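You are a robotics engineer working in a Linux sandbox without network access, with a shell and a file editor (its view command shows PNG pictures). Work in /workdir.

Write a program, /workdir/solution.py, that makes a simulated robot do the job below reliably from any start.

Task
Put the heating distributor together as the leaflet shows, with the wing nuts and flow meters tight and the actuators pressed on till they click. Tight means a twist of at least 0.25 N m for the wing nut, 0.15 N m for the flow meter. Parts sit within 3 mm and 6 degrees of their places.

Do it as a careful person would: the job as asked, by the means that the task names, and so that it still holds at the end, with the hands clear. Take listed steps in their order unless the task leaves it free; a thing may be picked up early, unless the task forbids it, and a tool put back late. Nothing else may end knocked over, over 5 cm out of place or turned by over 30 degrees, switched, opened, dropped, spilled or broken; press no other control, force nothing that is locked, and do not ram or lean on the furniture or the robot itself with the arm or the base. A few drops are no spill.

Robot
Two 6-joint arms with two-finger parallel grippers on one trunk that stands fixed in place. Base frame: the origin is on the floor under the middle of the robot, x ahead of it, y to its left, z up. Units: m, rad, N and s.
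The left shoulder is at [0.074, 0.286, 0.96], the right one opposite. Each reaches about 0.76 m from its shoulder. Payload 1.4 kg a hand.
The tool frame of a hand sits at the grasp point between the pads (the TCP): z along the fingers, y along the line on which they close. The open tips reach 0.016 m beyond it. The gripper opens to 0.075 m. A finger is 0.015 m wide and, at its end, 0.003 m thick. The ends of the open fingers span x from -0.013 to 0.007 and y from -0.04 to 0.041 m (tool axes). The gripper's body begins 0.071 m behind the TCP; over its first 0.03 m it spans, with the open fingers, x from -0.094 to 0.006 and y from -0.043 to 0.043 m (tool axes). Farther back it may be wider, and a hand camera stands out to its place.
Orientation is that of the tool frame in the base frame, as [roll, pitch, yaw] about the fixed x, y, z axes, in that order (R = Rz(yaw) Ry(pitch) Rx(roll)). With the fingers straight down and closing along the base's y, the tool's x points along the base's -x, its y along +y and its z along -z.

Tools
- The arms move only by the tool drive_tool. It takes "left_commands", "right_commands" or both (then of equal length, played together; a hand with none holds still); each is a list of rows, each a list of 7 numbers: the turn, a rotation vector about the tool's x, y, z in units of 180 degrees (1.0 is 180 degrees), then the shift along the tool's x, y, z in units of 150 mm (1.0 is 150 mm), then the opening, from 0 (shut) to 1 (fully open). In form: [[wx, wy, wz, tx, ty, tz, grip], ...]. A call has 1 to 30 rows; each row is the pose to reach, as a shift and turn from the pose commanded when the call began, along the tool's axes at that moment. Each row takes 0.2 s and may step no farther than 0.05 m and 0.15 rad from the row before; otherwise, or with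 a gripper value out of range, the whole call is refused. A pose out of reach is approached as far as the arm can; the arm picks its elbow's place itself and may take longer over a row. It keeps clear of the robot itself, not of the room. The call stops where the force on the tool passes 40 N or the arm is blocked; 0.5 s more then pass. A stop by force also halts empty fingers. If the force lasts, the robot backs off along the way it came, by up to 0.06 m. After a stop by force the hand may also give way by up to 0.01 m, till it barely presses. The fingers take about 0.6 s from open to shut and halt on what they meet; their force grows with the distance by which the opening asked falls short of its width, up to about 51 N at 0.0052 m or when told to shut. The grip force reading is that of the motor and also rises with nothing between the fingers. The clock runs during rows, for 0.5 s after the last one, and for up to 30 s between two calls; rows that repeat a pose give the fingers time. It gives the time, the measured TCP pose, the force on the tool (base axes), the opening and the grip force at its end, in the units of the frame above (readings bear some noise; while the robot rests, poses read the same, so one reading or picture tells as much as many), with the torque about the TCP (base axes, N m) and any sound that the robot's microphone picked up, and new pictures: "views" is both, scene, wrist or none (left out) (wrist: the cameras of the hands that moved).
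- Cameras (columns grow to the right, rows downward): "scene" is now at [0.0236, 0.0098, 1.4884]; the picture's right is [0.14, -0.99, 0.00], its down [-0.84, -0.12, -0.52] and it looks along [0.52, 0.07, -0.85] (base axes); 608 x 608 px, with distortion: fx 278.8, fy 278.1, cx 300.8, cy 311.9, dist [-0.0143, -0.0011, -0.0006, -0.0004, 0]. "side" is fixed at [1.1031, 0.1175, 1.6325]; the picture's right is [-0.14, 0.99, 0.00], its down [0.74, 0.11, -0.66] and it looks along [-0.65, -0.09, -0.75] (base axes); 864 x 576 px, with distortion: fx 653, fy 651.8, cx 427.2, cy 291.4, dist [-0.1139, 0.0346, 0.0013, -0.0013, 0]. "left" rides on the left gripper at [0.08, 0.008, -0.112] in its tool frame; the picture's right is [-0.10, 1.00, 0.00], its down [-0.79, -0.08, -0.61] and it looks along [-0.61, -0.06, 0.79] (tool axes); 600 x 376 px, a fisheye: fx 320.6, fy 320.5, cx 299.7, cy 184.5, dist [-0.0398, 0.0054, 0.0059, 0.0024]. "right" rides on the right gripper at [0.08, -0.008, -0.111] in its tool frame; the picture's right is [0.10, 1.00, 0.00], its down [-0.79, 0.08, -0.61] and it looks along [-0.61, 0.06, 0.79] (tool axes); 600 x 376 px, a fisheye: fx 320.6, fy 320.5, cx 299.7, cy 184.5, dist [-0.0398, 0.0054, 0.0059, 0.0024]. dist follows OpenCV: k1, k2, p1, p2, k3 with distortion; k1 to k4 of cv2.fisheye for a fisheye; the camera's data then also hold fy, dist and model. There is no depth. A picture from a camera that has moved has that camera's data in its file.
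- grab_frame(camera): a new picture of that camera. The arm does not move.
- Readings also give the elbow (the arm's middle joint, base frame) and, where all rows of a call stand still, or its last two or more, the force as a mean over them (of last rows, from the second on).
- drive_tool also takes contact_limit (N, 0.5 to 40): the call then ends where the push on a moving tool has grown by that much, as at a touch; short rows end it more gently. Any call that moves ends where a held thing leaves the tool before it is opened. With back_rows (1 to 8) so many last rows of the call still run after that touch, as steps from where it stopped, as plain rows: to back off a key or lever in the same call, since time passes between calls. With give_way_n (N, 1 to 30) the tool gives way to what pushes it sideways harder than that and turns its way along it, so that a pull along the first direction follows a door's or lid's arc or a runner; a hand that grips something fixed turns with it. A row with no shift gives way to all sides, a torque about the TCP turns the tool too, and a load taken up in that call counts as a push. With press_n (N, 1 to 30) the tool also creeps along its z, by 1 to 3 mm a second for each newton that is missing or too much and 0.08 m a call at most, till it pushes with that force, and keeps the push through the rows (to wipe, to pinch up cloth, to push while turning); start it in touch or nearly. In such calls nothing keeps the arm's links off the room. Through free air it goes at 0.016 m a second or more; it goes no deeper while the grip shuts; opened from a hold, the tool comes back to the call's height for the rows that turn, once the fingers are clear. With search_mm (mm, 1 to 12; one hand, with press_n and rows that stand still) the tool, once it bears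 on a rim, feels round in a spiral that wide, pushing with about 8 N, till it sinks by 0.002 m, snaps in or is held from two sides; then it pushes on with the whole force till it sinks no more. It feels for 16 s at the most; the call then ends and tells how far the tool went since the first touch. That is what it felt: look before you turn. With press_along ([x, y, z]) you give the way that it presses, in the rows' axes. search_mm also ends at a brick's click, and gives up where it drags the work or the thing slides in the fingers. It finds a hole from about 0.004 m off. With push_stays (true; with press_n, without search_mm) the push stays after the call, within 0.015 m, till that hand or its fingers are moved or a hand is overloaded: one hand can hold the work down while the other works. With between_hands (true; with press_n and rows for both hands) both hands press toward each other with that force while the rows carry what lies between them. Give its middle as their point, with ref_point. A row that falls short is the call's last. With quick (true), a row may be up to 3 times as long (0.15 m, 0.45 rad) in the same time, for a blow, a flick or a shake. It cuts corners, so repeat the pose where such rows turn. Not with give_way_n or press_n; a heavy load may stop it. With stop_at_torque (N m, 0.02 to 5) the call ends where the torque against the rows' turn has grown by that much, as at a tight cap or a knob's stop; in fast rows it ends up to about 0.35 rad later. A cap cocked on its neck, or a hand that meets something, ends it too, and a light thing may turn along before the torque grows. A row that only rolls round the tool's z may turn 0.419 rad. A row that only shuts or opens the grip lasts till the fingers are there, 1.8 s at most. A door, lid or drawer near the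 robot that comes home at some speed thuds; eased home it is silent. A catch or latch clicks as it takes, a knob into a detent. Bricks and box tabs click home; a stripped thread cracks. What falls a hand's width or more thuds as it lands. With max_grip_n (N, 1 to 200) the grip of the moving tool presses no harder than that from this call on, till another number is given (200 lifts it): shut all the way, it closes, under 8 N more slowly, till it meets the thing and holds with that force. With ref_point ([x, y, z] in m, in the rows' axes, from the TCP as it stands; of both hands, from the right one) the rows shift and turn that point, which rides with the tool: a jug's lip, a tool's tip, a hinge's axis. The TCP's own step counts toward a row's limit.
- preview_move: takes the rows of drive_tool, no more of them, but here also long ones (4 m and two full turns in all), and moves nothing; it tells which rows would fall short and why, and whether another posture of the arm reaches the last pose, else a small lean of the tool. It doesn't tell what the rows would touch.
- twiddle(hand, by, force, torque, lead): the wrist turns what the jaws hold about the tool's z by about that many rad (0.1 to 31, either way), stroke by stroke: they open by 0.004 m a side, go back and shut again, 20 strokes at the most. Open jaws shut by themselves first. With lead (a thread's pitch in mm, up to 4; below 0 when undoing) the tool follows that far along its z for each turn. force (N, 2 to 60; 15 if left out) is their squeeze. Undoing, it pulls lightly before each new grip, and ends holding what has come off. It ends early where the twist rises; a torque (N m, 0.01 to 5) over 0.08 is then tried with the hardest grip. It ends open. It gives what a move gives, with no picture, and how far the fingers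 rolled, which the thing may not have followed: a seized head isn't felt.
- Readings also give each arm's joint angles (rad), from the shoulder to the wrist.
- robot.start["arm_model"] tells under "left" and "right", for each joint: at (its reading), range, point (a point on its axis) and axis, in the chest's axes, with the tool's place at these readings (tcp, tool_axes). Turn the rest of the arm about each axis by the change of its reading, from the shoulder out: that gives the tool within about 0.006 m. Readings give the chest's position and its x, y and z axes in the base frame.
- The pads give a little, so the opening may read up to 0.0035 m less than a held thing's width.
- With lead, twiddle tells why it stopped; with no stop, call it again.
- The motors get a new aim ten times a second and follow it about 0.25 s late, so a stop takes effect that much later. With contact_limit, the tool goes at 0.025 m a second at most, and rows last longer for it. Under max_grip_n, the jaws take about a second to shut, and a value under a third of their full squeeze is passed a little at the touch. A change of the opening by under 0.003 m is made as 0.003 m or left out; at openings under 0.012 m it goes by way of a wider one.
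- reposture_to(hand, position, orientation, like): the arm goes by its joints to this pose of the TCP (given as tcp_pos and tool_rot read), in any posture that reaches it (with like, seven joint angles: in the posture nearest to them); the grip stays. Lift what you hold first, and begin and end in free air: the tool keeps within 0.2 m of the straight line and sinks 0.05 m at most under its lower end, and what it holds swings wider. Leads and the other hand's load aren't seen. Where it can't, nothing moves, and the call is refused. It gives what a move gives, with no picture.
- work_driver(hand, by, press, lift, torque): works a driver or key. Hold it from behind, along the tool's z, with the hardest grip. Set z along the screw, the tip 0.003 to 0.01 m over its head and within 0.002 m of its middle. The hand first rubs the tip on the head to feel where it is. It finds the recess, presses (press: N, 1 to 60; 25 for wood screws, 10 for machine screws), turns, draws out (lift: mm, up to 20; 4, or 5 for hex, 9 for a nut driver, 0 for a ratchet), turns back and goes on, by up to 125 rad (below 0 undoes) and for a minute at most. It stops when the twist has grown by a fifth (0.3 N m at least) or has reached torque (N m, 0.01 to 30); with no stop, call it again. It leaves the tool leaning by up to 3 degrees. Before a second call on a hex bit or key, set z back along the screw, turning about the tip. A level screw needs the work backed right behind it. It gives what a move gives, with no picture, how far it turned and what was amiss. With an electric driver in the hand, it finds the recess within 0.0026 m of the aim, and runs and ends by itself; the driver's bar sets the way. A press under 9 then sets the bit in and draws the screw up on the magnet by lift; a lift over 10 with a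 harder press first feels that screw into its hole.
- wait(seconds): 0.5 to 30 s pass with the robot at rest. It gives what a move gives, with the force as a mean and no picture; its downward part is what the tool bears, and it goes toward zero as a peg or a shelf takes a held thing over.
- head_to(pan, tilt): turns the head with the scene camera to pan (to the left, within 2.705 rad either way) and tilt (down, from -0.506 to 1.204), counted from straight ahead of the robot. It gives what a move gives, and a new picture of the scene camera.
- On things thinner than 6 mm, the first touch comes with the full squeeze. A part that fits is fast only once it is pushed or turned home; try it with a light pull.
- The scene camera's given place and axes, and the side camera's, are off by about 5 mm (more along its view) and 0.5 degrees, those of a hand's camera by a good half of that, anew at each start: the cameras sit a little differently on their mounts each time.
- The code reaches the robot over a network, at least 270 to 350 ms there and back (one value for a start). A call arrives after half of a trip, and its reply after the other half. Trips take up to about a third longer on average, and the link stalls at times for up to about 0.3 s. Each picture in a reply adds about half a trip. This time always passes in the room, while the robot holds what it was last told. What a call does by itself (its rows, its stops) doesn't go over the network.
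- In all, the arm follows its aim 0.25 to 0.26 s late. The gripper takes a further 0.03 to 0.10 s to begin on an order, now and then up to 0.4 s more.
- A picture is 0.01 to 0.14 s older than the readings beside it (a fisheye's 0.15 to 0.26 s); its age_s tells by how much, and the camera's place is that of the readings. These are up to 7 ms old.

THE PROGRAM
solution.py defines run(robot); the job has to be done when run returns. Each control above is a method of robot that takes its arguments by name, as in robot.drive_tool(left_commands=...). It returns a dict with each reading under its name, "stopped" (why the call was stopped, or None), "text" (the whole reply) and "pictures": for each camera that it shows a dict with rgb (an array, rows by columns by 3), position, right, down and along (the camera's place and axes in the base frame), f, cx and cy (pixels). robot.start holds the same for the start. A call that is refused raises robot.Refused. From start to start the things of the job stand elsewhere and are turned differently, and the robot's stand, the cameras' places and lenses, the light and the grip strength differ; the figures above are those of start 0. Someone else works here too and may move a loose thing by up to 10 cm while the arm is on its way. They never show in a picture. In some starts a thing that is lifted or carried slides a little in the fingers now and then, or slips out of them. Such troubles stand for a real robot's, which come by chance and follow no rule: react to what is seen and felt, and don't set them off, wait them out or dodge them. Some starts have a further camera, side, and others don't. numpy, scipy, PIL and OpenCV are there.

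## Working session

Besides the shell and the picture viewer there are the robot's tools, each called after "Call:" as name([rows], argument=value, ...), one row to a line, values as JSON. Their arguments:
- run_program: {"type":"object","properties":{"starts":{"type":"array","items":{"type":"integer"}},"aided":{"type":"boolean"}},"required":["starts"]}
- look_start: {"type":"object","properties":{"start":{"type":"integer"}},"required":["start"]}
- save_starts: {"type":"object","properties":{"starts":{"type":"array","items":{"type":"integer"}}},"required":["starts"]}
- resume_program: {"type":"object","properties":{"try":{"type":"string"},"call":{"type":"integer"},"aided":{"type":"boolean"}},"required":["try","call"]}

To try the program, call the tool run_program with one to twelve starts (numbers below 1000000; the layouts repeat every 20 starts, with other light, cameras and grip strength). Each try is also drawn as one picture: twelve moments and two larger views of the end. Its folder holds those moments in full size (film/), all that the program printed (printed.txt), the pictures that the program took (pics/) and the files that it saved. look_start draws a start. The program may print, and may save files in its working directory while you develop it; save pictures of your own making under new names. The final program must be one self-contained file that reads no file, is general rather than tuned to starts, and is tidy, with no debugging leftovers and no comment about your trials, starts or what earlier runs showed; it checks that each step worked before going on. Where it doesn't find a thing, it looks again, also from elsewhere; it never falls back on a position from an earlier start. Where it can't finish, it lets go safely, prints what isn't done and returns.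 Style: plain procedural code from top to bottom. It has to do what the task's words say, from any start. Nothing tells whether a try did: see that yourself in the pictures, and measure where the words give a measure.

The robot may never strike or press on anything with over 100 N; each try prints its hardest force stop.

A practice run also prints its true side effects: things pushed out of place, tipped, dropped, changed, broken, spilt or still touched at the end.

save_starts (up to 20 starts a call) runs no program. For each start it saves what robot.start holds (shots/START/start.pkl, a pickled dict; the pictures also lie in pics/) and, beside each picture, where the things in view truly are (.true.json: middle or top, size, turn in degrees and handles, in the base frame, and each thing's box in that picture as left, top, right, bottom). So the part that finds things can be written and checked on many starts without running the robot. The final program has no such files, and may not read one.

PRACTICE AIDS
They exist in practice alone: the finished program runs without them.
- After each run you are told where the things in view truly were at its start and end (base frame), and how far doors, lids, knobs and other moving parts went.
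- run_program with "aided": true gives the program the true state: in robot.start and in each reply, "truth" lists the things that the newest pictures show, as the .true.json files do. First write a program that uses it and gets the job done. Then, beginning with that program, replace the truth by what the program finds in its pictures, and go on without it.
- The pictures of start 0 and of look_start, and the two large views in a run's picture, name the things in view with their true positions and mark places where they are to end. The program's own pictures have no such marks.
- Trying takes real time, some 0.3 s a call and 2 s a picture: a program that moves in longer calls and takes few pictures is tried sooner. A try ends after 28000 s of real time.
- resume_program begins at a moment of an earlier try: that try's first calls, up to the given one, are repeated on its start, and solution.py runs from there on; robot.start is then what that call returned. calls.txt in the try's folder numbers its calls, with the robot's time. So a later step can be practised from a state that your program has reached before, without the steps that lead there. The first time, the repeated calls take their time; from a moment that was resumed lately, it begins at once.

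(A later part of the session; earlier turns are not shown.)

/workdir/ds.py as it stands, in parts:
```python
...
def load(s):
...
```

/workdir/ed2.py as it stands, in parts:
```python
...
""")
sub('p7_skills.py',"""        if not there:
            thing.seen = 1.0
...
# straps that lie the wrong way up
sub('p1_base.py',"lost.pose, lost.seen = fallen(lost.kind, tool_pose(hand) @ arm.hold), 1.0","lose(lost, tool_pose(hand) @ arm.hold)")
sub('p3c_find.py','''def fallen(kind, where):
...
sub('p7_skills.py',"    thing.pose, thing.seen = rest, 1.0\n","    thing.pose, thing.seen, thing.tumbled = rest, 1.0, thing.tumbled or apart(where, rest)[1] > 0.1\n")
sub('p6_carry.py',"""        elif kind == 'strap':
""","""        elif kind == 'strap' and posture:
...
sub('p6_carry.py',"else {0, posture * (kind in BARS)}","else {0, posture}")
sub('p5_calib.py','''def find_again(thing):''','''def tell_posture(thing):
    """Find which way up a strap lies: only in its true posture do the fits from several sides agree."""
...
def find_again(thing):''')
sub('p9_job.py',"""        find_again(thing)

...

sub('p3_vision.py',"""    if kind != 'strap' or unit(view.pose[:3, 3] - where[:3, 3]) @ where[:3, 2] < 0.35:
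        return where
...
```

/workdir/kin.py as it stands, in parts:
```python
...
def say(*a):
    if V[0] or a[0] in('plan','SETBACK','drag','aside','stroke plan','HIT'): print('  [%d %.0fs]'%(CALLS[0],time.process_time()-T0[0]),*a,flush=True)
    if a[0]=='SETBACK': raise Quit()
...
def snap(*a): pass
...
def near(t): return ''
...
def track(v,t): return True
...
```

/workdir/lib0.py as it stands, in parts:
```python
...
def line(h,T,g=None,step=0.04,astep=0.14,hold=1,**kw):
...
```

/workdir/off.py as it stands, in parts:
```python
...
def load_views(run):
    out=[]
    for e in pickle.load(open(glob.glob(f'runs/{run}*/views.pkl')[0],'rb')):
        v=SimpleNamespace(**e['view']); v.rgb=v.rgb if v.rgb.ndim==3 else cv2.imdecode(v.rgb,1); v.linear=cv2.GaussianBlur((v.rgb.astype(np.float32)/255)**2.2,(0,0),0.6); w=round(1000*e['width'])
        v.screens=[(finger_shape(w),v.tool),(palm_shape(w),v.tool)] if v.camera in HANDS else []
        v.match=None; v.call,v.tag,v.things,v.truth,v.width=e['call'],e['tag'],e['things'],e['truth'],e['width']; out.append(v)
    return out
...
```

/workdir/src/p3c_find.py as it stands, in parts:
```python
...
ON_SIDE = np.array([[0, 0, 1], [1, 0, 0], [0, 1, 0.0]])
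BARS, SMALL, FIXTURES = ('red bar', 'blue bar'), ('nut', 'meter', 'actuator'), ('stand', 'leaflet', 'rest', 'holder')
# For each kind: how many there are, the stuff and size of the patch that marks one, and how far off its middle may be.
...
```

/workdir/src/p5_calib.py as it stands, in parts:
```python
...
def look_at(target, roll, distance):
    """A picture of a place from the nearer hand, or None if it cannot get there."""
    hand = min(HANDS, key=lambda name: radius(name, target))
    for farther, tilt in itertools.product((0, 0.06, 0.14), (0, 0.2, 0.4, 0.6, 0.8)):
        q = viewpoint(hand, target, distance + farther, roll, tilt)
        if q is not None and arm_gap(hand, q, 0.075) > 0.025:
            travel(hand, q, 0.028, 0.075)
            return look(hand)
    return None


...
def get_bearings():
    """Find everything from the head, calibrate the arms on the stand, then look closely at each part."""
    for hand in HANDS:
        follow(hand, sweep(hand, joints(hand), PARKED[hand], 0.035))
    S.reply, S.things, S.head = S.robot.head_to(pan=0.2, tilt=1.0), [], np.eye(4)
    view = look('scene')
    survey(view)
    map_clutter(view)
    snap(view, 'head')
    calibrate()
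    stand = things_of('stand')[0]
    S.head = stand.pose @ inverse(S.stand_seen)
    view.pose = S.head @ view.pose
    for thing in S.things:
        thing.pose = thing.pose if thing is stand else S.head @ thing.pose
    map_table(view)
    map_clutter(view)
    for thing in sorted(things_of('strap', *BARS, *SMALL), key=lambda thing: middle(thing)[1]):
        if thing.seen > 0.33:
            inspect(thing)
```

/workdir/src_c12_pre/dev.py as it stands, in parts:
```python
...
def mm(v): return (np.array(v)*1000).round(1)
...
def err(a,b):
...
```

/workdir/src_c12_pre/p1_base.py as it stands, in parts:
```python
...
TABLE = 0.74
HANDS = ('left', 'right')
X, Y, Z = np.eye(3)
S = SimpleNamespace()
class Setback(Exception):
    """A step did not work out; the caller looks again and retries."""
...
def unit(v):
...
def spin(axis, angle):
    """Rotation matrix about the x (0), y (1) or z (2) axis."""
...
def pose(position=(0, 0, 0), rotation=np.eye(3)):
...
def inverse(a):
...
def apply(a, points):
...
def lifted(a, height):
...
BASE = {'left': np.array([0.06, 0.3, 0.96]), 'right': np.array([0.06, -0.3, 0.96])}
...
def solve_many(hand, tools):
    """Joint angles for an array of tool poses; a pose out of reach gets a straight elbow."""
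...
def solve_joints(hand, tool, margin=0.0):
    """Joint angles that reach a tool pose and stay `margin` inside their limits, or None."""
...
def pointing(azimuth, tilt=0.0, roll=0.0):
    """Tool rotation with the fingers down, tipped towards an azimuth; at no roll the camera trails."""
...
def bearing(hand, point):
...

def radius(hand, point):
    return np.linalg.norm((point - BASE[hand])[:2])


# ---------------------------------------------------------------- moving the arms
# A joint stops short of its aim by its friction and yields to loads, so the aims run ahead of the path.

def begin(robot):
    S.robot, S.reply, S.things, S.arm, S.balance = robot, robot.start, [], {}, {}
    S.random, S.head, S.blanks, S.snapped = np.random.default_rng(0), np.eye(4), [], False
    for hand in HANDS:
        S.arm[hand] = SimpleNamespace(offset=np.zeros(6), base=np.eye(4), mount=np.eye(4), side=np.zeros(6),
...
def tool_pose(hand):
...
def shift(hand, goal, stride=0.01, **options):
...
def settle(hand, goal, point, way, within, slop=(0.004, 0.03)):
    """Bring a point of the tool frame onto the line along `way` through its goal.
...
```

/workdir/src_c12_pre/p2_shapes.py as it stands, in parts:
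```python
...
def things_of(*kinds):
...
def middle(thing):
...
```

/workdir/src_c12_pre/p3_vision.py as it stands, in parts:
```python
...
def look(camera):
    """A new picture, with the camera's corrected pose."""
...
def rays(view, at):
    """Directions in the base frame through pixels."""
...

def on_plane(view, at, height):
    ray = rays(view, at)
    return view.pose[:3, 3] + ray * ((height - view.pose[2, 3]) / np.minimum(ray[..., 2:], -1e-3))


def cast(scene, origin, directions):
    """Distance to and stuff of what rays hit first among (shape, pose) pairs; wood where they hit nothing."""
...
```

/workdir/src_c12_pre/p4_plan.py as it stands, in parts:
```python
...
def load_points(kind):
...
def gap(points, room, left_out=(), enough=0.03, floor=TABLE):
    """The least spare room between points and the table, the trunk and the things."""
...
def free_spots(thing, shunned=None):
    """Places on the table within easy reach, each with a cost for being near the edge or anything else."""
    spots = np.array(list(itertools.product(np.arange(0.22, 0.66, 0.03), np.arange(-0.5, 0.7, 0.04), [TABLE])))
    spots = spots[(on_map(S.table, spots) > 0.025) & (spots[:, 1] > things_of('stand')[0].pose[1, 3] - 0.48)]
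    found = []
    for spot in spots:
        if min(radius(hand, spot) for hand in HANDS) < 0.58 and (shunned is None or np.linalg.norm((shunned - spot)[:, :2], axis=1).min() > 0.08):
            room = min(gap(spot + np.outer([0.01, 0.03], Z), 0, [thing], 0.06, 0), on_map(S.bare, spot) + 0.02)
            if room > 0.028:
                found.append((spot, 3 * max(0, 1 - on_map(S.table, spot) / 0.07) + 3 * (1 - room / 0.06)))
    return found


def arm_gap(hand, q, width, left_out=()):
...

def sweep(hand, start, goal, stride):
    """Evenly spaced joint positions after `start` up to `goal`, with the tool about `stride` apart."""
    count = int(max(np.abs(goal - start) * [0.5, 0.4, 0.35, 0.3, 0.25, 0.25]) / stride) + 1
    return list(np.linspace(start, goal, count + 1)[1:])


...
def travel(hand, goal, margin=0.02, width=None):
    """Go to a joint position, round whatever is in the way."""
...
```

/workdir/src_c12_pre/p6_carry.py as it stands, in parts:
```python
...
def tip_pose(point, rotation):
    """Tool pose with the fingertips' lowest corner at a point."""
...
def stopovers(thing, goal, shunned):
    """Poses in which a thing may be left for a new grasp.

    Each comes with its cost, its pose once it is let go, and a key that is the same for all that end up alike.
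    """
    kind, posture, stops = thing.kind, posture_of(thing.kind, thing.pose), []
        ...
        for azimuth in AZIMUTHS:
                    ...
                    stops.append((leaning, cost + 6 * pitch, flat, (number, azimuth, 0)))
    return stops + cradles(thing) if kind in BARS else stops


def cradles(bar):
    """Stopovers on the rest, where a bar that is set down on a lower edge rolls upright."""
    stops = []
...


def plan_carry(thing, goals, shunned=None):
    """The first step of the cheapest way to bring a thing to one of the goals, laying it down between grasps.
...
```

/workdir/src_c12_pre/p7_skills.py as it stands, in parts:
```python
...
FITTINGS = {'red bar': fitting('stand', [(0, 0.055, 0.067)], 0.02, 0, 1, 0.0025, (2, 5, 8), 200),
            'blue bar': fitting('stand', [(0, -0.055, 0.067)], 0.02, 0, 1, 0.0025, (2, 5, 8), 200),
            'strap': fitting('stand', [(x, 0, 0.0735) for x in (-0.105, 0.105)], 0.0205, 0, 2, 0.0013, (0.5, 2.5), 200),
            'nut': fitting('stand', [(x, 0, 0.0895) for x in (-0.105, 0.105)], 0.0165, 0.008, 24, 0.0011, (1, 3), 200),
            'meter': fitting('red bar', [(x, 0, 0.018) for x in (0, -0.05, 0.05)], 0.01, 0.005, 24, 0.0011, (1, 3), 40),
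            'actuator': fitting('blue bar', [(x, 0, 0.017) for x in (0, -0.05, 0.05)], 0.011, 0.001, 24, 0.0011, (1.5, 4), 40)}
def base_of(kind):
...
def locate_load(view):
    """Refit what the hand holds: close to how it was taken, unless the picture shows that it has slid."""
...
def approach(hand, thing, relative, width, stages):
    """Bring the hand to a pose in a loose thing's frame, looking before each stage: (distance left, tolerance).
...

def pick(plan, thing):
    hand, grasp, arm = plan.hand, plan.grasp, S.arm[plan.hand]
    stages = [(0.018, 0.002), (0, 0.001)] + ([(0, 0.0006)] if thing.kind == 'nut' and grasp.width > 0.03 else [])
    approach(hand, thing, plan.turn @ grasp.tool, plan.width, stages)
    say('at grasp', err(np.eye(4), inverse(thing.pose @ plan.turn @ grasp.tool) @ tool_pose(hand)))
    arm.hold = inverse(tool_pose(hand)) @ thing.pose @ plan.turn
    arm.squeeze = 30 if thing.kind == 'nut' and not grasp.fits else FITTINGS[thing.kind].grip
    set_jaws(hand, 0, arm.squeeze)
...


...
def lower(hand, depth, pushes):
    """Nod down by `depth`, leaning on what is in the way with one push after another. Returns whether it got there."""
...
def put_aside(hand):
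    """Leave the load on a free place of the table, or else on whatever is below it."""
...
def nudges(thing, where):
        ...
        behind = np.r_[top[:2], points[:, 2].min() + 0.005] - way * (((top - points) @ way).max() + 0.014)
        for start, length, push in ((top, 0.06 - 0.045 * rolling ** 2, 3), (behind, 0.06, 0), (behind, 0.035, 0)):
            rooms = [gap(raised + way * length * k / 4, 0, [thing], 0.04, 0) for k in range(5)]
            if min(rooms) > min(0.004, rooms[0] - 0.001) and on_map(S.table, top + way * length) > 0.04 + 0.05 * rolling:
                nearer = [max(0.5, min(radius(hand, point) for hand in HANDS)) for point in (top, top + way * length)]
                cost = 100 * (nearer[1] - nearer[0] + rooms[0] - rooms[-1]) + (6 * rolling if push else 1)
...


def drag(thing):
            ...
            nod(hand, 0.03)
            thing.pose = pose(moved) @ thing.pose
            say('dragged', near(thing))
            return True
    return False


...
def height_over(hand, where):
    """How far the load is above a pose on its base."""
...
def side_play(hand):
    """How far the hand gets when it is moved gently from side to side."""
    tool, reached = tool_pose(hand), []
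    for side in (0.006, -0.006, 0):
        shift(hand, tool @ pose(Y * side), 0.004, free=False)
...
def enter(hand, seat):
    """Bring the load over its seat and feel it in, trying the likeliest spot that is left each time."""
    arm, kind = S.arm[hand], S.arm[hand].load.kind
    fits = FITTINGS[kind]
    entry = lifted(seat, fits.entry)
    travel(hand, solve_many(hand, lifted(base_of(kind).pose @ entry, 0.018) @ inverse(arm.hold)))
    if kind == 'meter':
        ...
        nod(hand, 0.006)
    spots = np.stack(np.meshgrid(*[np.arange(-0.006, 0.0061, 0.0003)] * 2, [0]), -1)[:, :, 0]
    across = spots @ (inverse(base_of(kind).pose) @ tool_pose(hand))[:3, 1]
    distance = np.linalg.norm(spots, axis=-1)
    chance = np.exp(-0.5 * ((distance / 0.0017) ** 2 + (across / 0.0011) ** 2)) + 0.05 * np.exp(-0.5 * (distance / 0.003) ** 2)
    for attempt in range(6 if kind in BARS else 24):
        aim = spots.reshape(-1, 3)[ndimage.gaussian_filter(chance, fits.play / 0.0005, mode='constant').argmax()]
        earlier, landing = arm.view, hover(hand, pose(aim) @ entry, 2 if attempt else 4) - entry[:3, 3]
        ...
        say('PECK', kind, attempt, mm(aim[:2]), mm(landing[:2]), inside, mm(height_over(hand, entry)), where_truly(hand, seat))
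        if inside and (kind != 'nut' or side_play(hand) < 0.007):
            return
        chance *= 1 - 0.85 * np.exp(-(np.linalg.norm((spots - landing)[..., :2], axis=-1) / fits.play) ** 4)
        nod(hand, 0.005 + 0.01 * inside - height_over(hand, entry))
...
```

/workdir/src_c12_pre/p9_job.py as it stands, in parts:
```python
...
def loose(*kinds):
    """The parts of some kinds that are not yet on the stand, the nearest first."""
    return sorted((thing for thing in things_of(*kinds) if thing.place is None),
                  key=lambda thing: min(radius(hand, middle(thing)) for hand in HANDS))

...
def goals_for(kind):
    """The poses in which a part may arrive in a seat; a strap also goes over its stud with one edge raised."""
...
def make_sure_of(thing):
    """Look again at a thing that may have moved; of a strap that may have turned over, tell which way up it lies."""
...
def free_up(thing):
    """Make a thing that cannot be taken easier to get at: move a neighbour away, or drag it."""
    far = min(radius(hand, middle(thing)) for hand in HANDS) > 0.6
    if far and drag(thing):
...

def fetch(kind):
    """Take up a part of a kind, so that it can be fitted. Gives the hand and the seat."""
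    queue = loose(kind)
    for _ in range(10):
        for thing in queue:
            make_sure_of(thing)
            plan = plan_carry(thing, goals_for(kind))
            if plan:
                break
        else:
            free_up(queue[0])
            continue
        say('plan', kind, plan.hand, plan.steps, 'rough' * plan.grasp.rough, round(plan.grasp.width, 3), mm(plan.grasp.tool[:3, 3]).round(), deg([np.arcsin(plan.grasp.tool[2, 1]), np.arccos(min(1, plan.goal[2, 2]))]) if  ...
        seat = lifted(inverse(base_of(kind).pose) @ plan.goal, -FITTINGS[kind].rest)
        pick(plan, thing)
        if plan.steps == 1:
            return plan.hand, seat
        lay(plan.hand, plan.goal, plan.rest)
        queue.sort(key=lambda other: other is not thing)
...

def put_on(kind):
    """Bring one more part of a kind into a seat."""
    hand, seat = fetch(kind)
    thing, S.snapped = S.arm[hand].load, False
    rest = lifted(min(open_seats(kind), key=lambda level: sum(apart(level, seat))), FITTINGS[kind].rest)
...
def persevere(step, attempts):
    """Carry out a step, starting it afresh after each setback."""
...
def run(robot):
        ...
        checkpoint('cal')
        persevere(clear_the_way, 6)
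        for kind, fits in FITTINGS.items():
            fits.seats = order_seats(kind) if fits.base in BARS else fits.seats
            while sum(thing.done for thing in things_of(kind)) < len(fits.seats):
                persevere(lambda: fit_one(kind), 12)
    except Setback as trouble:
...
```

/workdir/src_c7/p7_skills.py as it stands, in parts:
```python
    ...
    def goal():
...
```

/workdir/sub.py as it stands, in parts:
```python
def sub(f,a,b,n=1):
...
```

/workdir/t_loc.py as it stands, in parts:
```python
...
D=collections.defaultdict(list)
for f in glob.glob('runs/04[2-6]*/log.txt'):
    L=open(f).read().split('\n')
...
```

```bash
cd /workdir && cat > t_peck.py <<'EOF'
exec(open("off.py").read())
import re,sys
rows=[]
for d in sorted(glob.glob('runs/04[2356]*')):
    try: E=[e for e in pickle.load(open(d+'/views.pkl','rb')) if e['tag']=='hover']
    except Exception: continue
    rim=None
    for l in open(d+'/log.txt'):
        m=re.match(r'\[(\d+) t\d+\] rim at (\S+)',l)
        if m: rim=float(m[2])
        m=re.match(r"\[(\d+) t\d+\] PECK (\w+) (\d+) \[(.*?)\] \[(.*?)\] (\w+) (\S+) \('true', array\(\[(.*?)\]\), \((\S+), (\d+)\)",l)
        if not m: continue
        e=[e for e in E if e['call']<int(m[1])][-1]; v=e['view']; kind=m[2]
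        base=[p for k,p in e['things'] if k==FITTINGS[kind].base][0]; load=min((p for k,p in e['things'] if k==kind),key=lambda p:np.linalg.norm(p[:3,3]-v['tool'][:3,3]))
        s=unit(load[:3,3]-v['pose'][:3,3]); h=unit(base[:3,:3].T@(s*[1,1,0]))[:2]; land=np.array(m[5].split(),float); tru=np.array(m[8].split(','),float)
        # the truth is the middle; tilt moves it
        off=tru[:2]-land
        rows.append((d[5:8]+d[-3:],kind,int(m[3]),m[6]=='True',float(m[7]),np.degrees(np.arccos(-s[2])),off@h,off@[-h[1],h[0]],tru[2],int(m[10]),rim if kind=='meter' else 0))
pickle.dump(rows,open('pecks.pkl','wb'))
for kind in('nut','strap','actuator','meter'):
    R=[r for r in rows if r[1]==kind and r[2]==0]; print(kind,len(R),'first ok',sum(r[3] for r in R),'glance',np.percentile([r[5] for r in R],[10,50,90]).round())
    for r in R:
        if not r[3] or kind=='meter' and r[5]>60: print('  ',r[0],r[3],'dh %.1f gl %.0f along %.1f side %.1f z %.1f tilt %d rim %s'%r[4:],'| n',1+max(q[2] for q in rows[rows.index(r):next((k for k in range(rows.index(r)+1,len(rows)) if rows[k][2]==0),len(rows))]))
EOF
OMP_NUM_THREADS=1 python3 t_peck.py 2>&1 | cut -c1-130 | head -90
```

```text
nut 43 first ok 28 glance [ 6. 50. 64.]
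   042rt0 False dh -5.4 gl 8 along -1.9 side 0.4 z 25.5 tilt 5 rim 0 | n 2
   042t13 False dh -3.0 gl 45 along -3.6 side 0.4 z 27.5 tilt 1 rim 0 | n 3
   042t14 False dh -3.1 gl 45 along -3.4 side 0.4 z 27.5 tilt 1 rim 0 | n 2
   042t14 False dh -2.5 gl 50 along -3.0 side -1.0 z 27.5 tilt 0 rim 0 | n 2
   042rt3 False dh -3.9 gl 45 along -4.2 side -0.6 z 27.5 tilt 1 rim 0 | n 5
   043t15 False dh -0.0 gl 59 along 1.3 side 1.1 z 26.5 tilt 1 rim 0 | n 24
   043t19 False dh -3.4 gl 72 along 1.9 side 0.9 z 26.5 tilt 1 rim 0 | n 5
   043rt4 False dh 0.4 gl 49 along 6.9 side -0.5 z 25.5 tilt 18 rim 0 | n 14
   046202 False dh 1.5 gl 64 along 5.0 side 0.8 z 27.5 tilt 1 rim 0 | n 24
   046202 False dh 2.0 gl 64 along 5.8 side -0.3 z 27.5 tilt 1 rim 0 | n 24
   046202 False dh 0.8 gl 59 along 4.8 side 0.9 z 27.5 tilt 1 rim 0 | n 13
   046205 False dh -4.9 gl 27 along -0.5 side 0.2 z 18.5 tilt 0 rim 0 | n 24
   046210 False dh -0.6 gl 41 along -3.4 side 0.7 z 27.5 tilt 1 rim 0 | n 3
   046216 False dh -1.2 gl 74 along 3.9 side 2.8 z 27.5 tilt 1 rim 0 | n 2
   046217 False dh -3.2 gl 47 along -3.5 side -0.2 z 27.5 tilt 1 rim 0 | n 2
strap 47 first ok 35 glance [36. 53. 70.]
   042rt0 False dh 2.2 gl 53 along 1.9 side 0.3 z 31.5 tilt 0 rim 0 | n 2
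   042rt0 False dh 0.6 gl 56 along -11.3 side 1.5 z 30.5 tilt 1 rim 0 | n 24
   042rt0 False dh 0.6 gl 59 along -1.8 side 0.6 z 31.5 tilt 1 rim 0 | n 5
   042t13 False dh -0.4 gl 49 along -2.9 side -0.2 z 31.5 tilt 2 rim 0 | n 4
   043t12 False dh -0.5 gl 64 along -5.0 side 2.4 z 31.5 tilt 7 rim 0 | n 24
   045t24 False dh -5.4 gl 54 along 2.0 side -0.2 z 28.5 tilt 63 rim 0 | n 24
   045t35 False dh 0.9 gl 60 along -2.7 side 1.1 z 31.5 tilt 3 rim 0 | n 2
   046202 False dh 1.0 gl 61 along -2.6 side -0.5 z 30.5 tilt 0 rim 0 | n 24
   046216 False dh -0.4 gl 72 along -1.5 side -0.2 z 31.5 tilt 0 rim 0 | n 2
   046217 False dh -2.9 gl 47 along -4.9 side 0.7 z 31.5 tilt 2 rim 0 | n 3
   046218 False dh -0.2 gl 55 along -1.5 side -0.3 z 31.5 tilt 3 rim 0 | n 2
   046218 False dh 0.2 gl 62 along -2.9 side -0.0 z 30.5 tilt 0 rim 0 | n 2
actuator 41 first ok 38 glance [ 3. 13. 71.]
   046205 False dh -0.2 gl 11 along -0.6 side 1.9 z 37.0 tilt 7 rim 0 | n 4
   046209 False dh -4.6 gl 9 along -1.2 side 0.0 z 37.0 tilt 1 rim 0 | n 6
   046217 False dh 2.3 gl 7 along -1.8 side -0.7 z 39.0 tilt 7 rim 0 | n 3
meter 46 first ok 34 glance [ 6. 68. 79.]
   042rt0 True dh -2.9 gl 78 along 0.0 side 1.0 z 39.0 tilt 2 rim -0.4 | n 1
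   042rt0 True dh -3.5 gl 78 along -0.4 side 0.2 z 37.0 tilt 0 rim -1.7 | n 1
   042rt0 False dh -1.9 gl 77 along 3.0 side -0.5 z 41.0 tilt 1 rim -0.8 | n 2
   042t14 False dh -1.3 gl 80 along 1.7 side 0.5 z 40.0 tilt 1 rim -1.4 | n 3
   042t14 True dh -3.0 gl 78 along 0.5 side 0.1 z 37.0 tilt 0 rim -1.7 | n 1
   042t14 True dh -3.1 gl 81 along -0.1 side -0.7 z 37.0 tilt 0 rim -1.4 | n 1
   042rt3 True dh -3.6 gl 78 along -0.4 side -0.3 z 37.0 tilt 0 rim -1.9 | n 1
   043t12 False dh -2.0 gl 11 along 0.7 side 0.4 z 40.0 tilt 3 rim -0.1 | n 2
   043t12 False dh -2.1 gl 18 along 0.4 side -0.4 z 37.0 tilt 0 rim -1.6 | n 3
   045t35 True dh -3.3 gl 79 along 0.5 side -0.8 z 37.0 tilt 0 rim -1.8 | n 1
   045t35 True dh -3.5 gl 79 along -0.3 side -0.2 z 37.0 tilt 0 rim -1.2 | n 1
   045t35 True dh -3.6 gl 79 along -0.2 side 0.5 z 37.0 tilt 0 rim -2.3 | n 1
   046202 False dh -1.2 gl 14 along -0.7 side -0.0 z 40.0 tilt 1 rim 4.5 | n 2
   046202 False dh 10.6 gl 83 along 12.0 side -4.2 z 42.0 tilt 4 rim -4.7 | n 24
   046202 True dh -4.4 gl 78 along 0.7 side 0.1 z 37.0 tilt 0 rim 0.2 | n 1
   046205 False dh -2.1 gl 5 along -0.5 side 0.1 z 40.0 tilt 2 rim 1.8 | n 2
   046206 True dh -2.7 gl 78 along -0.6 side -0.4 z 39.0 tilt 1 rim -2.2 | n 1
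   046208 False dh -0.5 gl 68 along 4.4 side 0.3 z 42.0 tilt 0 rim -1.8 | n 8
   046208 True dh -4.1 gl 77 along -0.1 side 0.1 z 37.0 tilt 0 rim -1.4 | n 1
   046208 True dh -4.3 gl 78 along -0.6 side 0.5 z 37.0 tilt 0 rim -2.0 | n 1
   046209 True dh -4.5 gl 78 along -0.0 side 0.4 z 37.0 tilt 0 rim -0.8 | n 1
   046209 False dh -0.8 gl 79 along 2.1 side -0.2 z 41.0 tilt 0 rim -1.6 | n 2
   046209 False dh -0.4 gl 69 along 4.1 side -0.5 z 42.0 tilt 0 rim -0.8 | n 4
   046216 False dh -1.6 gl 14 along 2.9 side 0.1 z 41.0 tilt 2 rim 1.1 | n 3
   046217 True dh -3.8 gl 79 along 1.1 side -0.6 z 37.0 tilt 0 rim -1.4 | n 1
   046217 True dh -3.2 gl 78 along 0.9 side 0.5 z 37.0 tilt 0 rim -1.3 | n 1
   046217 True dh -3.6 gl 79 along 0.9 side -0.8 z 37.0 tilt 0 rim -1.3 | n 1
   046218 True dh -3.5 gl 78 along -0.1 side 0.4 z 37.0 tilt 0 rim -2.0 | n 1
   046218 False dh -1.5 gl 64 along 1.1 side 0.1 z 40.0 tilt 0 rim -1.3 | n 6
   046218 True dh -4.4 gl 78 along 0.5 side -0.6 z 37.0 tilt 0 rim -1.7 | n 1
```

```bash
cd /workdir && for f in runs/04[2356]*/log.txt; do grep -B0 -e '] drag' $f | head -6 | cut -c1-110 | sed "s|^|$(echo $f | cut -c6-17) |"; done | head -40; sed -n 80,140p kin.py; cat kin.sh
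```

```text
042_start13/ [508 t1273] drag nut left 18.0 [-42.4  42.4   0. ]
042_start13/ --
042_start13/ [517 t1297] dragged ([0.592, 0.427, 0.754], 57.0, 90)
042_start13/ --
042_start13/ [539 t1349] drag nut left 36.0 [-30.  52.   0.]
042_start13/ --
043_start19/ [79 t227] drag meter left 42/54 3 [-9.7 36.3  0. ]
043_start19/ --
043_start19/ [91 t261] dragged ([0.734, 0.057, 0.753], -31.0, 90)
043_start19/ --
043_start19/ [94 t270] drag meter left 54/83 3 [-9.8 36.7  0. ]
043_start19/ --
045_start24/ [651 t1202] drag strap left 18/41 3 [-52. -30.   0.]
045_start24/ --
045_start24/ [660 t1258] dragged ([0.568, 0.315, 0.751], 49.0, 90)
046_start207 [426 t1056] drag nut right 54/62 3 [-58.   15.5   0. ]
046_start207 --
046_start207 [438 t1093] dragged ([0.801, -0.206, 0.747], 123.0, 118)
046_start207 --
046_start207 [442 t1108] drag nut right 54/62 3 [-58.   15.5   0. ]
046_start207 --
046_start208 [1199 t2963] drag actuator right 72/76 3 [-29.4 -51.    0. ]
046_start208 --
046_start208 [1213 t3001] dragged ([0.802, -0.362, 0.76], 171.0, 90)
046_start208 --
046_start208 [1217 t3015] drag actuator right 72/76 3 [-15.3 -57.1   0. ]
046_start208 --
046_start210 [1490 t3933] drag actuator right 0/38 3 [-7.5 13.   0. ]
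046_start210 --
046_start210 [1557 t4182] drag actuator right 0/38 3 [-7.5 13.   0. ]
046_start210 --
046_start210 [1589 t4303] drag actuator right 0/38 3 [-7.5 13.   0. ]
046_start210 --
046_start216 [442 t1057] drag nut right 54/62 3 [-52. -30.   0.]
046_start216 --
046_start216 [457 t1096] dragged ([0.756, -0.218, 0.747], -92.0, 118)
046_start216 --
046_start216 [461 t1111] drag nut right 66/71 3 [-58.  -15.5   0. ]
046_start216 --
COL=[(150,190,220),(160,160,160),(40,170,200),(30,30,200),(200,90,30),(250,250,250),(190,190,190),(110,160,210),(230,220,200),(60,60,60)]
def top(title='',extra=(),k=600):
    im=np.full((int(.75*k),int(1.3*k),3),40,np.uint8); px=lambda p:np.stack([(.8-p[...,1])*k,(.9-p[...,0])*k],-1)
    g=np.stack(np.meshgrid(.8-np.arange(im.shape[1])/k,.9-np.arange(im.shape[0])/k)[::-1],-1); im[on_map(S.table,g)>0]=(90,120,140)
    tris=[(tri[:,2].mean(),px(tri),t.kind) for t in S.things for tri in apply(t.pose,t.shape.triangles)]+[(tri[:,2].mean(),px(tri),'') for f,P in extra for tri in apply(P,f.triangles)]
    for z,p,kd in sorted(tris,key=lambda e:e[0]):
        c=np.array({'red bar':COL[3],'blue bar':COL[4],'meter':(80,80,255),'actuator':COL[5],'nut':(0,255,0),'strap':COL[1],'':COL[9]}.get(kd,COL[7]))*min(1,.75+4*(z-TABLE))
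        cv2.fillConvexPoly(im,(p*8).astype(np.int32),c.tolist(),cv2.LINE_AA,3)
    for h in HANDS:
        for r in(.5,.7): cv2.circle(im,tuple(px(BASE[h]).astype(int)),int(r*k),(0,200,200))
    return label(im,title)
class Quit(Exception): pass
def blockers(h,g,th,P,w):
    tool=P@g.tool; out={}
    for stage in (tool,backed(tool,.02),backed(tool,.04),lifted(tool,.018),lifted(tool,.035)):
        q=solve_many(h,stage); pts,room=arm_points(h,q,min(.075,w))
        d={'joint':slack(h,q)-.03,'table':(pts[:,2]-room).min()-TABLE+.002,'trunk':spare(TRUNK,pts,room+.012)}
        for t in S.things:
            if t is not th: d[t.kind]=min(d.get(t.kind,1),spare(t.shape,apply(inverse(t.pose),pts),room))
        for k,v in d.items(): out[k]=min(out.get(k,1),v)
    k=min(out,key=out.get); return out[k],k
def why(th,goals):
    where=settled(th.kind,th.pose); po=posture_of(th.kind,where)
    for name,P,fam in(('start',[where],[po if th.kind in SMALL else 0]),('goal',goals,[0,1] if th.kind in SMALL else [0])):
        R=[(*blockers(h,g,th,p,g.width+(.011 if name=='start' else .008)),h,tilts(p@g.tool),g.width) for h in HANDS for f in fam for g in grasps(th.kind,f) for p in P[::3] if (g.fits or name=='start') and np.isfinite(reach_cost(h,p@g.tool))]
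        R.sort(reverse=True); c=middle(th) if name=='start' else P[0][:3,3]
        print('   WHY',th.kind,name,c[:2].round(2),'r%.2f'%min(radius(h,c) for h in HANDS),len(R),sum(r[0]>=0 for r in R),[('%.1f'%(1000*r[0]),*r[1:]) for r in R[:2]])
real_free_up=free_up; FU=[0]
def free_up(t):
    FU[0]+=1
    if FU[0]==1: why(t,goals_for(t.kind))
    if FU[0]>3: raise Quit()
    real_free_up(t)
real_fit_one=fit_one
def fit_one(k):
    FU[0]=0
    if k=='nut' and('f1' in sys.argv or 'f2' in sys.argv): raise Quit()
    real_fit_one(k)
def get_bearings(): pass
if __name__=='__main__':
    V[0]='v' in sys.argv
    for s in [int(a) for a in sys.argv[1:] if a.isdigit()]:
        world(s); FL=[int(a[1]) for a in sys.argv if a in('f1','f2')]
        for t in things_of('strap')*len(FL): t.pose=laid('strap',middle(t),heading(t.pose[:3,0]),FL[0])
        if 1: print('layout',s,{k:len(things_of(k)) for k in KINDS if len(things_of(k))!=KINDS[k][0]})
        b=begin; begin=lambda r:None
        try: job(S.robot)
        except Quit: print('  QUIT'); cv2.imwrite(f'v/k{s}.png',top(s))
        except Exception: print('EXC',traceback.extract_tb(sys.exc_info()[2])[-2:],sys.exc_info()[1])
        begin=b; print('  end',CALLS[0],'calls %.0f s'%(time.process_time()-T0[0]),flush=True)
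#!/bin/bash
export OMP_NUM_THREADS=1; cd /workdir
timeout 560 python3 kin.py 0 2 4 6 8 10 12 14 16 18 > t1.txt 2>&1 &
timeout 560 python3 kin.py 1 3 5 7 9 11 13 15 17 19 > t2.txt 2>&1; wait
cat t1.txt t2.txt | grep -v -E -e 'plan [a-z ]* [123]  ' -e 'stroke plan' -e 'WHY.*goal' -e 'plan.* rough' | cut -c1-${1:-150} | sed 's/^ *1 //' | head -${2:-70}
```

```bash
cd /workdir && for r in 046_start216 043_start19 042_start13; do echo == $r; grep -e '] drag' -e 'aside' -e 'plan.*rough' -e 'missed' runs/$r/log.txt | cut -c1-120 | head -20; done
```

```text
== 046_start216
[54 t166] aside meter left False [0.5177 0.204  0.7531]
[98 t266] SETBACK the fingers missed the red bar
[442 t1057] drag nut right 54/62 3 [-52. -30.   0.]
[457 t1096] dragged ([0.756, -0.218, 0.747], -92.0, 118)
[461 t1111] drag nut right 66/71 3 [-58.  -15.5   0. ]
[470 t1138] dragged ([0.7, -0.231, 0.747], -92.0, 118)
[483 t1162] SETBACK the fingers missed the nut
[1694 t3957] plan actuator right 2 rough 0.053 [ 5.  8. 26.]  24/62 -> 24/62 [ 0.4827 -0.0069  0.7601] 21.0
== 043_start19
[57 t173] aside meter right False [ 0.428  -0.34    0.7531]
[79 t227] drag meter left 42/54 3 [-9.7 36.3  0. ]
[91 t261] dragged ([0.734, 0.057, 0.753], -31.0, 90)
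[94 t270] drag meter left 54/83 3 [-9.8 36.7  0. ]
[102 t289] dragged ([0.737, 0.056, 0.753], 149.0, 90)
[106 t300] drag meter left 48/58 3 [-36.9  -9.9   0. ]
[116 t321] dragged ([0.733, 0.059, 0.753], 152.0, 90)
[119 t330] drag meter left 54/62 3 [-10.5  39.3   0. ]
[128 t353] dragged ([0.731, 0.06, 0.753], 151.0, 90)
[133 t369] drag meter left 54/62 3 [-9.9 36.9  0. ]
[143 t391] dragged ([0.724, 0.065, 0.753], 150.0, 90)
[146 t400] drag meter left 54/62 3 [ 0.  47.5  0. ]
[158 t428] dragged ([0.734, 0.064, 0.753], 146.0, 90)
[163 t444] drag meter left 54/62 3 [-29.   0.   0.]
[173 t474] dragged ([0.727, 0.067, 0.753], -34.0, 90)
[176 t482] drag meter left 54/62 3 [ 0.  45.7  0. ]
[185 t507] dragged ([0.731, 0.07, 0.753], -34.0, 90)
[293 t732] aside meter right False [0.4023 0.124  0.7531]
[314 t792] aside nut right False [0.4277 0.2187 0.742 ]
[346 t876] drag strap right 0/38 3 [-52. -30.   0.]
== 042_start13
[59 t178] aside actuator right False [ 0.5727 -0.1131  0.7601]
[508 t1273] drag nut left 18.0 [-42.4  42.4   0. ]
[517 t1297] dragged ([0.592, 0.427, 0.754], 57.0, 90)
[519 t1304] plan nut left 3 rough 0.038 [-2.  9. 12.] 0.0 16/22 -> 15/23 [0.34   0.2706 0.7482] 28.9
[539 t1349] drag nut left 36.0 [-30.  52.   0.]
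[545 t1372] drag nut left 24.0 [-15.5  58.    0. ]
[553 t1393] dragged ([0.603, 0.41, 0.754], -169.0, 90)
[555 t1397] drag nut left 12.0 [-58.  -15.5   0. ]
[563 t1420] dragged ([0.542, 0.389, 0.748], -157.0, 90)
[587 t1501] plan nut left 3 rough 0.039 [-4.  8. 11.] 0.0 10/28 -> 10/28 [0.34   0.2494 0.7482] 23.8
[594 t1527] plan nut left 3 rough 0.038 [-2.  9. 11.] -0.0 9/29 -> 10/28 [0.3453 0.2508 0.7482] 26.5
```

```bash
cd /workdir && python3 - <<'EOF'
exec(open('sub.py').read())
# entering
sub('p7_skills.py','''    """How far the hand gets when it is moved gently from side to side."""
    tool, reached = tool_pose(hand), []
''','''    """How far the hand gets when it is eased up and moved gently from side to side."""
    tool, reached = lifted(tool_pose(hand), 0.002), []
''')
sub('p7_skills.py','''    spots = np.stack(np.meshgrid(*[np.arange(-0.006, 0.0061, 0.0003)] * 2, [0]), -1)[:, :, 0]
    across = spots @ (inverse(base_of(kind).pose) @ tool_pose(hand))[:3, 1]
    distance = np.linalg.norm(spots, axis=-1)
    chance = np.exp(-0.5 * ((distance / 0.0017) ** 2 + (across / 0.0011) ** 2)) + 0.05 * np.exp(-0.5 * (distance / 0.003) ** 2)
    for attempt in range(6 if kind in BARS else 24):
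''','''    spots = np.stack(np.meshgrid(*[np.arange(-0.0075, 0.0076, 0.0003)] * 2, [0]), -1)[:, :, 0]
    ahead = unit(np.cross(tool_pose(hand)[:3, 1], Z))
    along, across = np.moveaxis(spots @ base_of(kind).pose[:3, :3].T @ np.array([ahead, np.cross(Z, ahead)]).T, -1, 0)

    def odds(centre, length, width):
        return np.exp(-0.5 * (((along - centre) / length) ** 2 + (across / width) ** 2))

    chance = odds(0, 0.0015, 0.0009) + 0.15 * odds(0, 0.004, 0.001) + 0.04 * odds(0, 0.003, 0.003)
    for attempt in range(6 if kind in BARS else 18):
''')
sub('p7_skills.py','''        if inside and (kind != 'nut' or side_play(hand) < 0.007):
            return
        chance *= 1 - 0.85''','''        height, sight = height_over(hand, entry), (tool_pose(hand) @ arm.hold)[:3, 3] - arm.view.pose[:3, 3]
        if height < -0.0035 and side_play(hand) < 0.007 if kind == 'nut' else inside:
            return
        if not attempt and kind in ('nut', 'strap'):
            chance += odds(np.clip(height * (sight @ ahead) / sight[2], -0.006, 0.006), 0.0015, 0.0009)
        chance *= 1 - 0.85''')
sub('p7_skills.py','''    """Bring the load over its seat and feel it in, trying the likeliest spot that is left each time."""
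''','''    """Bring the load over its seat and feel it in, trying the likeliest spot that is left each time.

    Pictures tell least along the line of sight; the height at which the load meets a stud shows the error on that line.
    """
''')
# lying nuts
sub('p7_skills.py','''    stages = [(0.018, 0.002), (0, 0.001)] + ([(0, 0.0006)] if thing.kind == 'nut' and grasp.width > 0.03 else [])
    approach(hand, thing, plan.turn @ grasp.tool, plan.width, stages)
''','''    by_tips = thing.kind == 'nut' and grasp.width > 0.03
    approach(hand, thing, plan.turn @ grasp.tool, plan.width, [(0.018, 0.002), (0, 0.001)] + [(0, 0.0006)] * by_tips)
    if by_tips:
        lower(hand, 0.004, (1,))
''')
sub('p7_skills.py','''    arm.squeeze = 30 if''','''    arm.squeeze = 7 if''')
sub('p7_skills.py','''def pick(plan, thing):
''','''def pick(plan, thing):
    """Take a thing and lift it. A lying nut is held gently, and by its wing tips only with the fingers on the table."""
''')
# dragging: vary
sub('p7_skills.py','''(top, 0.06 - 0.045 * rolling ** 2, 3)''','''(top - 0.003 * way, 0.06 - 0.045 * rolling ** 2, 3)''')
sub('p7_skills.py','''            thing.pose = pose(moved) @ thing.pose
''','''            thing.pose = pose(moved) @ thing.pose
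            S.arm[hand].failures.append(tool)
''')
# fetch and rake
sub('p9_job.py','''def fetch(kind):
    """Take up a part of a kind, so that it can be fitted. Gives the hand and the seat."""
    queue = loose(kind)
    for _ in range(10):
        for thing in queue:
            make_sure_of(thing)
            plan = plan_carry(thing, goals_for(kind))
            if plan:
                break
        else:
            free_up(queue[0])
            continue
''','''def fetch(kind, goals):
    """Take up a part of a kind, so that it can be brought to one of the goals. Gives the plan, or None if there is no way."""
    queue = loose(kind)
    for _ in range(8):
        for thing in queue:
            make_sure_of(thing)
            plan = plan_carry(thing, goals)
            if plan:
                break
        else:
            return None
''')
sub('p9_job.py','''        seat = lifted(inverse(base_of(kind).pose) @ plan.goal, -FITTINGS[kind].rest)
        pick(plan, thing)
        if plan.steps == 1:
            return plan.hand, seat
''','''        pick(plan, thing)
        if plan.steps == 1:
            return plan
''')
sub('p9_job.py','''def put_on(kind):
    """Bring one more part of a kind into a seat."""
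    hand, seat = fetch(kind)
''','''def pull_length(hand, tool, hook, thing):
    """How far a thing can be drawn in by a strap that is hooked behind it, held by a hand at a pose."""
    points = np.vstack([apply(hook, load_points('strap')), apply(thing.pose, load_points(thing.kind))])
    points, left_out = points[points[:, 2] > TABLE + 0.005], [thing] + [arm.load for arm in S.arm.values()]
    for length in np.arange(0, 0.11, 0.01):
        back = pose(-length * hook[:3, 1])
        q = solve_joints(hand, back @ tool, 0.05)
        if q is None or arm_gap(hand, q, 0.022, left_out) < 0 or gap(apply(back, points), 0.003, left_out, floor=0) < 0:
            break
    return length - 0.01


def hooks(thing):
    """Poses of a strap with its lip at +y behind a thing, from which the thing can be drawn well in."""
    hand, found = nearer_hand(middle(thing)), []
    points = apply(thing.pose, load_points(thing.kind))
    for swing in np.arange(-0.9, 0.91, 0.15):
        turn = spin(2, bearing(hand, middle(thing)) + swing - np.pi / 2)
        centre = middle(thing) + turn[:, 1] * (((points - middle(thing)) @ turn[:, 1]).max() + 0.012 - 0.074)
        hook = pose(np.r_[centre[:2], points[:, 2].max() - 0.011], turn)
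        tools = [hook @ tip_pose(np.array([0, -0.04, 0.004]), pointing(np.pi / 2, tilt)) for tilt in (0.6, 0.7, 0.8, 0.87)]
        found.append((max(pull_length(hand, tool, hook, thing) for tool in tools) * np.cos(swing), hook))
    return [hook for gain, hook in found if gain > max(0.03, 0.75 * max(gain for gain, _ in found))]


def rake(thing):
    """Draw a thing nearer with the lip of a loose strap. Returns whether there was a way to do so."""
    goals, about = hooks(thing), pose(rotation=spin(2, np.pi))
    plan = goals and fetch('strap', goals + [goal @ about for goal in goals])
    if not plan:
        return False
    hand, arm = plan.hand, S.arm[plan.hand]
    facing = np.eye(4) if plan.goal[:3, 1] @ goals[0][:3, 1] > plan.goal[:3, 1] @ -goals[-1][:3, 1] else about
    offset = pose(-middle(thing)) @ plan.goal
    travel(hand, solve_many(hand, lifted(plan.goal, 0.035) @ inverse(arm.hold)))
    view = look(hand)
    locate_load(view)
    track(view, thing)
    snap(view, 'rake')
    hook = pose(middle(thing)) @ offset
    settle(hand, lifted(hook, 0.022) @ inverse(arm.hold), apply(arm.hold @ facing, 0.074 * Y), Z, 0.002)
    shift(hand, lifted(hook, 0.002) @ inverse(arm.hold), 0.004, free=False)
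    lower(hand, 0.005, (1,))
    pull = -(hook @ facing)[:3, 1] * pull_length(hand, hook @ inverse(arm.hold), hook @ facing, thing)
    say('rake', thing.kind, mm(pull), err(hook, tool_pose(hand) @ arm.hold))
    snap(look(hand), 'rake')
    shift(hand, pose(pull) @ tool_pose(hand), 0.004, free=False)
    snap(look(hand), 'rake')
    thing.pose, thing.seen = pose(0.85 * pull) @ thing.pose, 1.0
    shift(hand, lifted(pose(-0.1 * pull) @ tool_pose(hand), 0.04), 0.006)
    say('raked', near(thing))
    put_aside(hand)
    return True


def rake_in():
    """While there is a loose strap, draw in the small parts that lie too far off to be taken well."""
    for thing in loose(*SMALL):
        for _ in range(3):
            make_sure_of(thing)
            if radius(nearer_hand(middle(thing)), middle(thing)) < 0.69 or not rake(thing):
                break


def put_on(kind):
    """Bring one more part of a kind into a seat."""
    for _ in range(6):
        plan = fetch(kind, goals_for(kind))
        if plan:
            break
        free_up(loose(kind)[0])
    else:
        raise Setback('there is no way to take the ' + kind)
    hand, seat = plan.hand, lifted(inverse(base_of(kind).pose) @ plan.goal, -FITTINGS[kind].rest)
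''')
sub('p9_job.py','''        persevere(clear_the_way, 6)
        for kind, fits in FITTINGS.items():
''','''        for kind, fits in FITTINGS.items():
            for step in {'red bar': (rake_in, clear_the_way), 'strap': (rake_in,)}.get(kind, ()):
                persevere(step, 6)
''')
sub('p1_base.py','''def radius(hand, point):
    return np.linalg.norm((point - BASE[hand])[:2])
''','''def radius(hand, point):
    return np.linalg.norm((point - BASE[hand])[:2])


def nearer_hand(point):
    return min(HANDS, key=lambda hand: radius(hand, point))


def remoteness(point):
    return radius(nearer_hand(point), point)
''')
sub('p9_job.py','radius(nearer_hand(middle(thing)), middle(thing)) < 0.69','remoteness(middle(thing)) < 0.69')
sub('p9_job.py','''    return sorted((thing for thing in things_of(*kinds) if thing.place is None),
                  key=lambda thing: min(radius(hand, middle(thing)) for hand in HANDS))''','''    return sorted((thing for thing in things_of(*kinds) if thing.place is None), key=lambda thing: remoteness(middle(thing)))''')
sub('p9_job.py','far = min(radius(hand, middle(thing)) for hand in HANDS) > 0.6','far = remoteness(middle(thing)) > 0.6')
sub('p7_skills.py','max(0.5, min(radius(hand, point) for hand in HANDS))','max(0.5, remoteness(point))')
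sub('p4_plan.py','min(radius(hand, spot) for hand in HANDS) < 0.58','remoteness(spot) < 0.58')
sub('p5_calib.py','hand = min(HANDS, key=lambda name: radius(name, target))','hand = nearer_hand(target)')
# unused bits
sub('p1_base.py','X, Y, Z = np.eye(3)','Y, Z = np.eye(3)[1:]')
sub('p3_vision.py','''def on_plane(view, at, height):
    ray = rays(view, at)
    return view.pose[:3, 3] + ray * ((height - view.pose[2, 3]) / np.minimum(ray[..., 2:], -1e-3))


''','')
sub('p4_plan.py','def sweep(hand, start, goal, stride):','def sweep(start, goal, stride):')
sub('p4_plan.py','sweep(hand, ','sweep(',None)
sub('p5_calib.py','sweep(hand, ','sweep(',None)
sub('p6_carry.py','def cradles(bar):','def cradles():'); sub('p6_carry.py','cradles(thing)','cradles()')
sub('kin.py',"if V[0] or a[0] in('plan',","if V[0] or a[0] in('plan','rake',")
EOF
python3 final.py /tmp/f.py; (OMP_NUM_THREADS=1 timeout 500 python3 kin.py 7 16 > t1.txt 2>&1 &); OMP_NUM_THREADS=1 timeout 500 python3 kin.py 8 19 > t2.txt 2>&1; sleep 20; cat t1.txt t2.txt | grep -v -e 'stroke plan' | cut -c1-150 | awk '/layout/{n=0} ++n<=14 || /end|QUIT|EXC|SETB|rake|drag/'
```

```text
undefined set()
unused set()
unused in likeliest {'found'}
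unused in fitting {'play', 'entry', 'pushes', 'turns', 'grip', 'seats', 'rest', 'base'}
2368 lines; longest 143 over 140: 2
layout 7 {}
  [0 2s] plan strap right 1  0.022 [ -0. -47.  19.] [0. 0.] 50/88 -> 50/88 [ 0.7548 -0.2362  0.7451] 12.8
  [13 2s] rake nut [-75.6 -48.8  -0. ] [-1.7  0.  -3.3] mm [0.  0.5 0. ] deg
  [27 4s] aside strap left False [0.43 0.26 0.74]
  [45 6s] aside meter right True [ 0.428  -0.02    0.7531]
  [61 7s] aside actuator right True [ 0.5537 -0.34    0.7601]
  [76 7s] plan red bar left 1  0.027 [-0. -4. 34.]  45/83 -> 45/83 [0.671  0.1165 0.807 ] 13.3
EXC [<FrameSummary file src/p9_job.py, line 191 in put_on>, <FrameSummary file src/p7_skills.py, line 316 in enter>] 'types.SimpleNamespace' object ha
  end 90 calls 7 s
layout 16 {}
  [0 1s] plan strap right 1  0.022 [ -0. -46.  20.] [0. 0.] 40/78 -> 40/78 [ 0.7162 -0.2369  0.7451] 8.1
  [14 1s] rake nut [-82.3 -36.5  -0. ] [-1.8 -0.  -3.3] mm [-0.   0.5  0. ] deg
  [26 2s] aside meter left False [0.428  0.18   0.7531]
  [47 3s] plan red bar left 2  0.034 [-10.   0.   7.]  15/53 -> 15/53 [0.4747 0.3085 0.781 ] 14.7
  [64 4s] plan red bar left 1  0.027 [-0. -2. 36.]  25/63 -> 25/63 [0.5853 0.1357 0.807 ] 10.1
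EXC [<FrameSummary file src/p9_job.py, line 191 in put_on>, <FrameSummary file src/p7_skills.py, line 316 in enter>] 'types.SimpleNamespace' object ha
  end 77 calls 4 s
layout 8 {}
  [0 2s] plan strap right 2  0.022 [ 0.  7. 19.] [0. 0.] 5/33 -> 5/33 [ 0.46 -0.46  0.74] 14.2
  [18 3s] plan strap right 1  0.022 [ -0. -47.  19.] [0. 0.] 50/88 -> 50/88 [ 0.7624 -0.3515  0.7692] 9.2
  [31 3s] rake actuator [-89.8   6.6  -0. ] [-1.5  0.1 -3.4] mm [ 0.   0.4 -0. ] deg
  [45 5s] aside strap left False [0.43 0.18 0.74]
  [62 5s] aside actuator right False [ 0.52   -0.4863  0.7601]
  [79 7s] aside meter right True [ 0.522  -0.34    0.7531]
  [95 8s] plan red bar left 1  0.027 [-2. -4. 34.]  45/83 -> 45/83 [ 0.6268 -0.0148  0.807 ] 17.9
EXC [<FrameSummary file src/p9_job.py, line 191 in put_on>, <FrameSummary file src/p7_skills.py, line 316 in enter>] 'types.SimpleNamespace' object ha
  end 109 calls 8 s
layout 19 {}
  [0 2s] plan strap right 1  0.022 [ -0. -46.  20.] [0. 0.] 45/83 -> 45/83 [ 0.7247 -0.2407  0.7692] 10.0
  [14 2s] rake actuator [-89.8   6.2  -0. ] [-1.6 -0.2 -3.4] mm [-0.1  0.5 -0. ] deg
  [28 4s] aside meter right True [0.398  0.14   0.7531]
  [45 5s] aside meter left True [0.4577 0.204  0.7531]
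  [61 6s] plan red bar left 1  0.027 [-1. -3. 34.]  40/78 -> 40/78 [0.645 0.11  0.807] 14.1
EXC [<FrameSummary file src/p9_job.py, line 191 in put_on>, <FrameSummary file src/p7_skills.py, line 316 in enter>] 'types.SimpleNamespace' object ha
  end 74 calls 6 s
```

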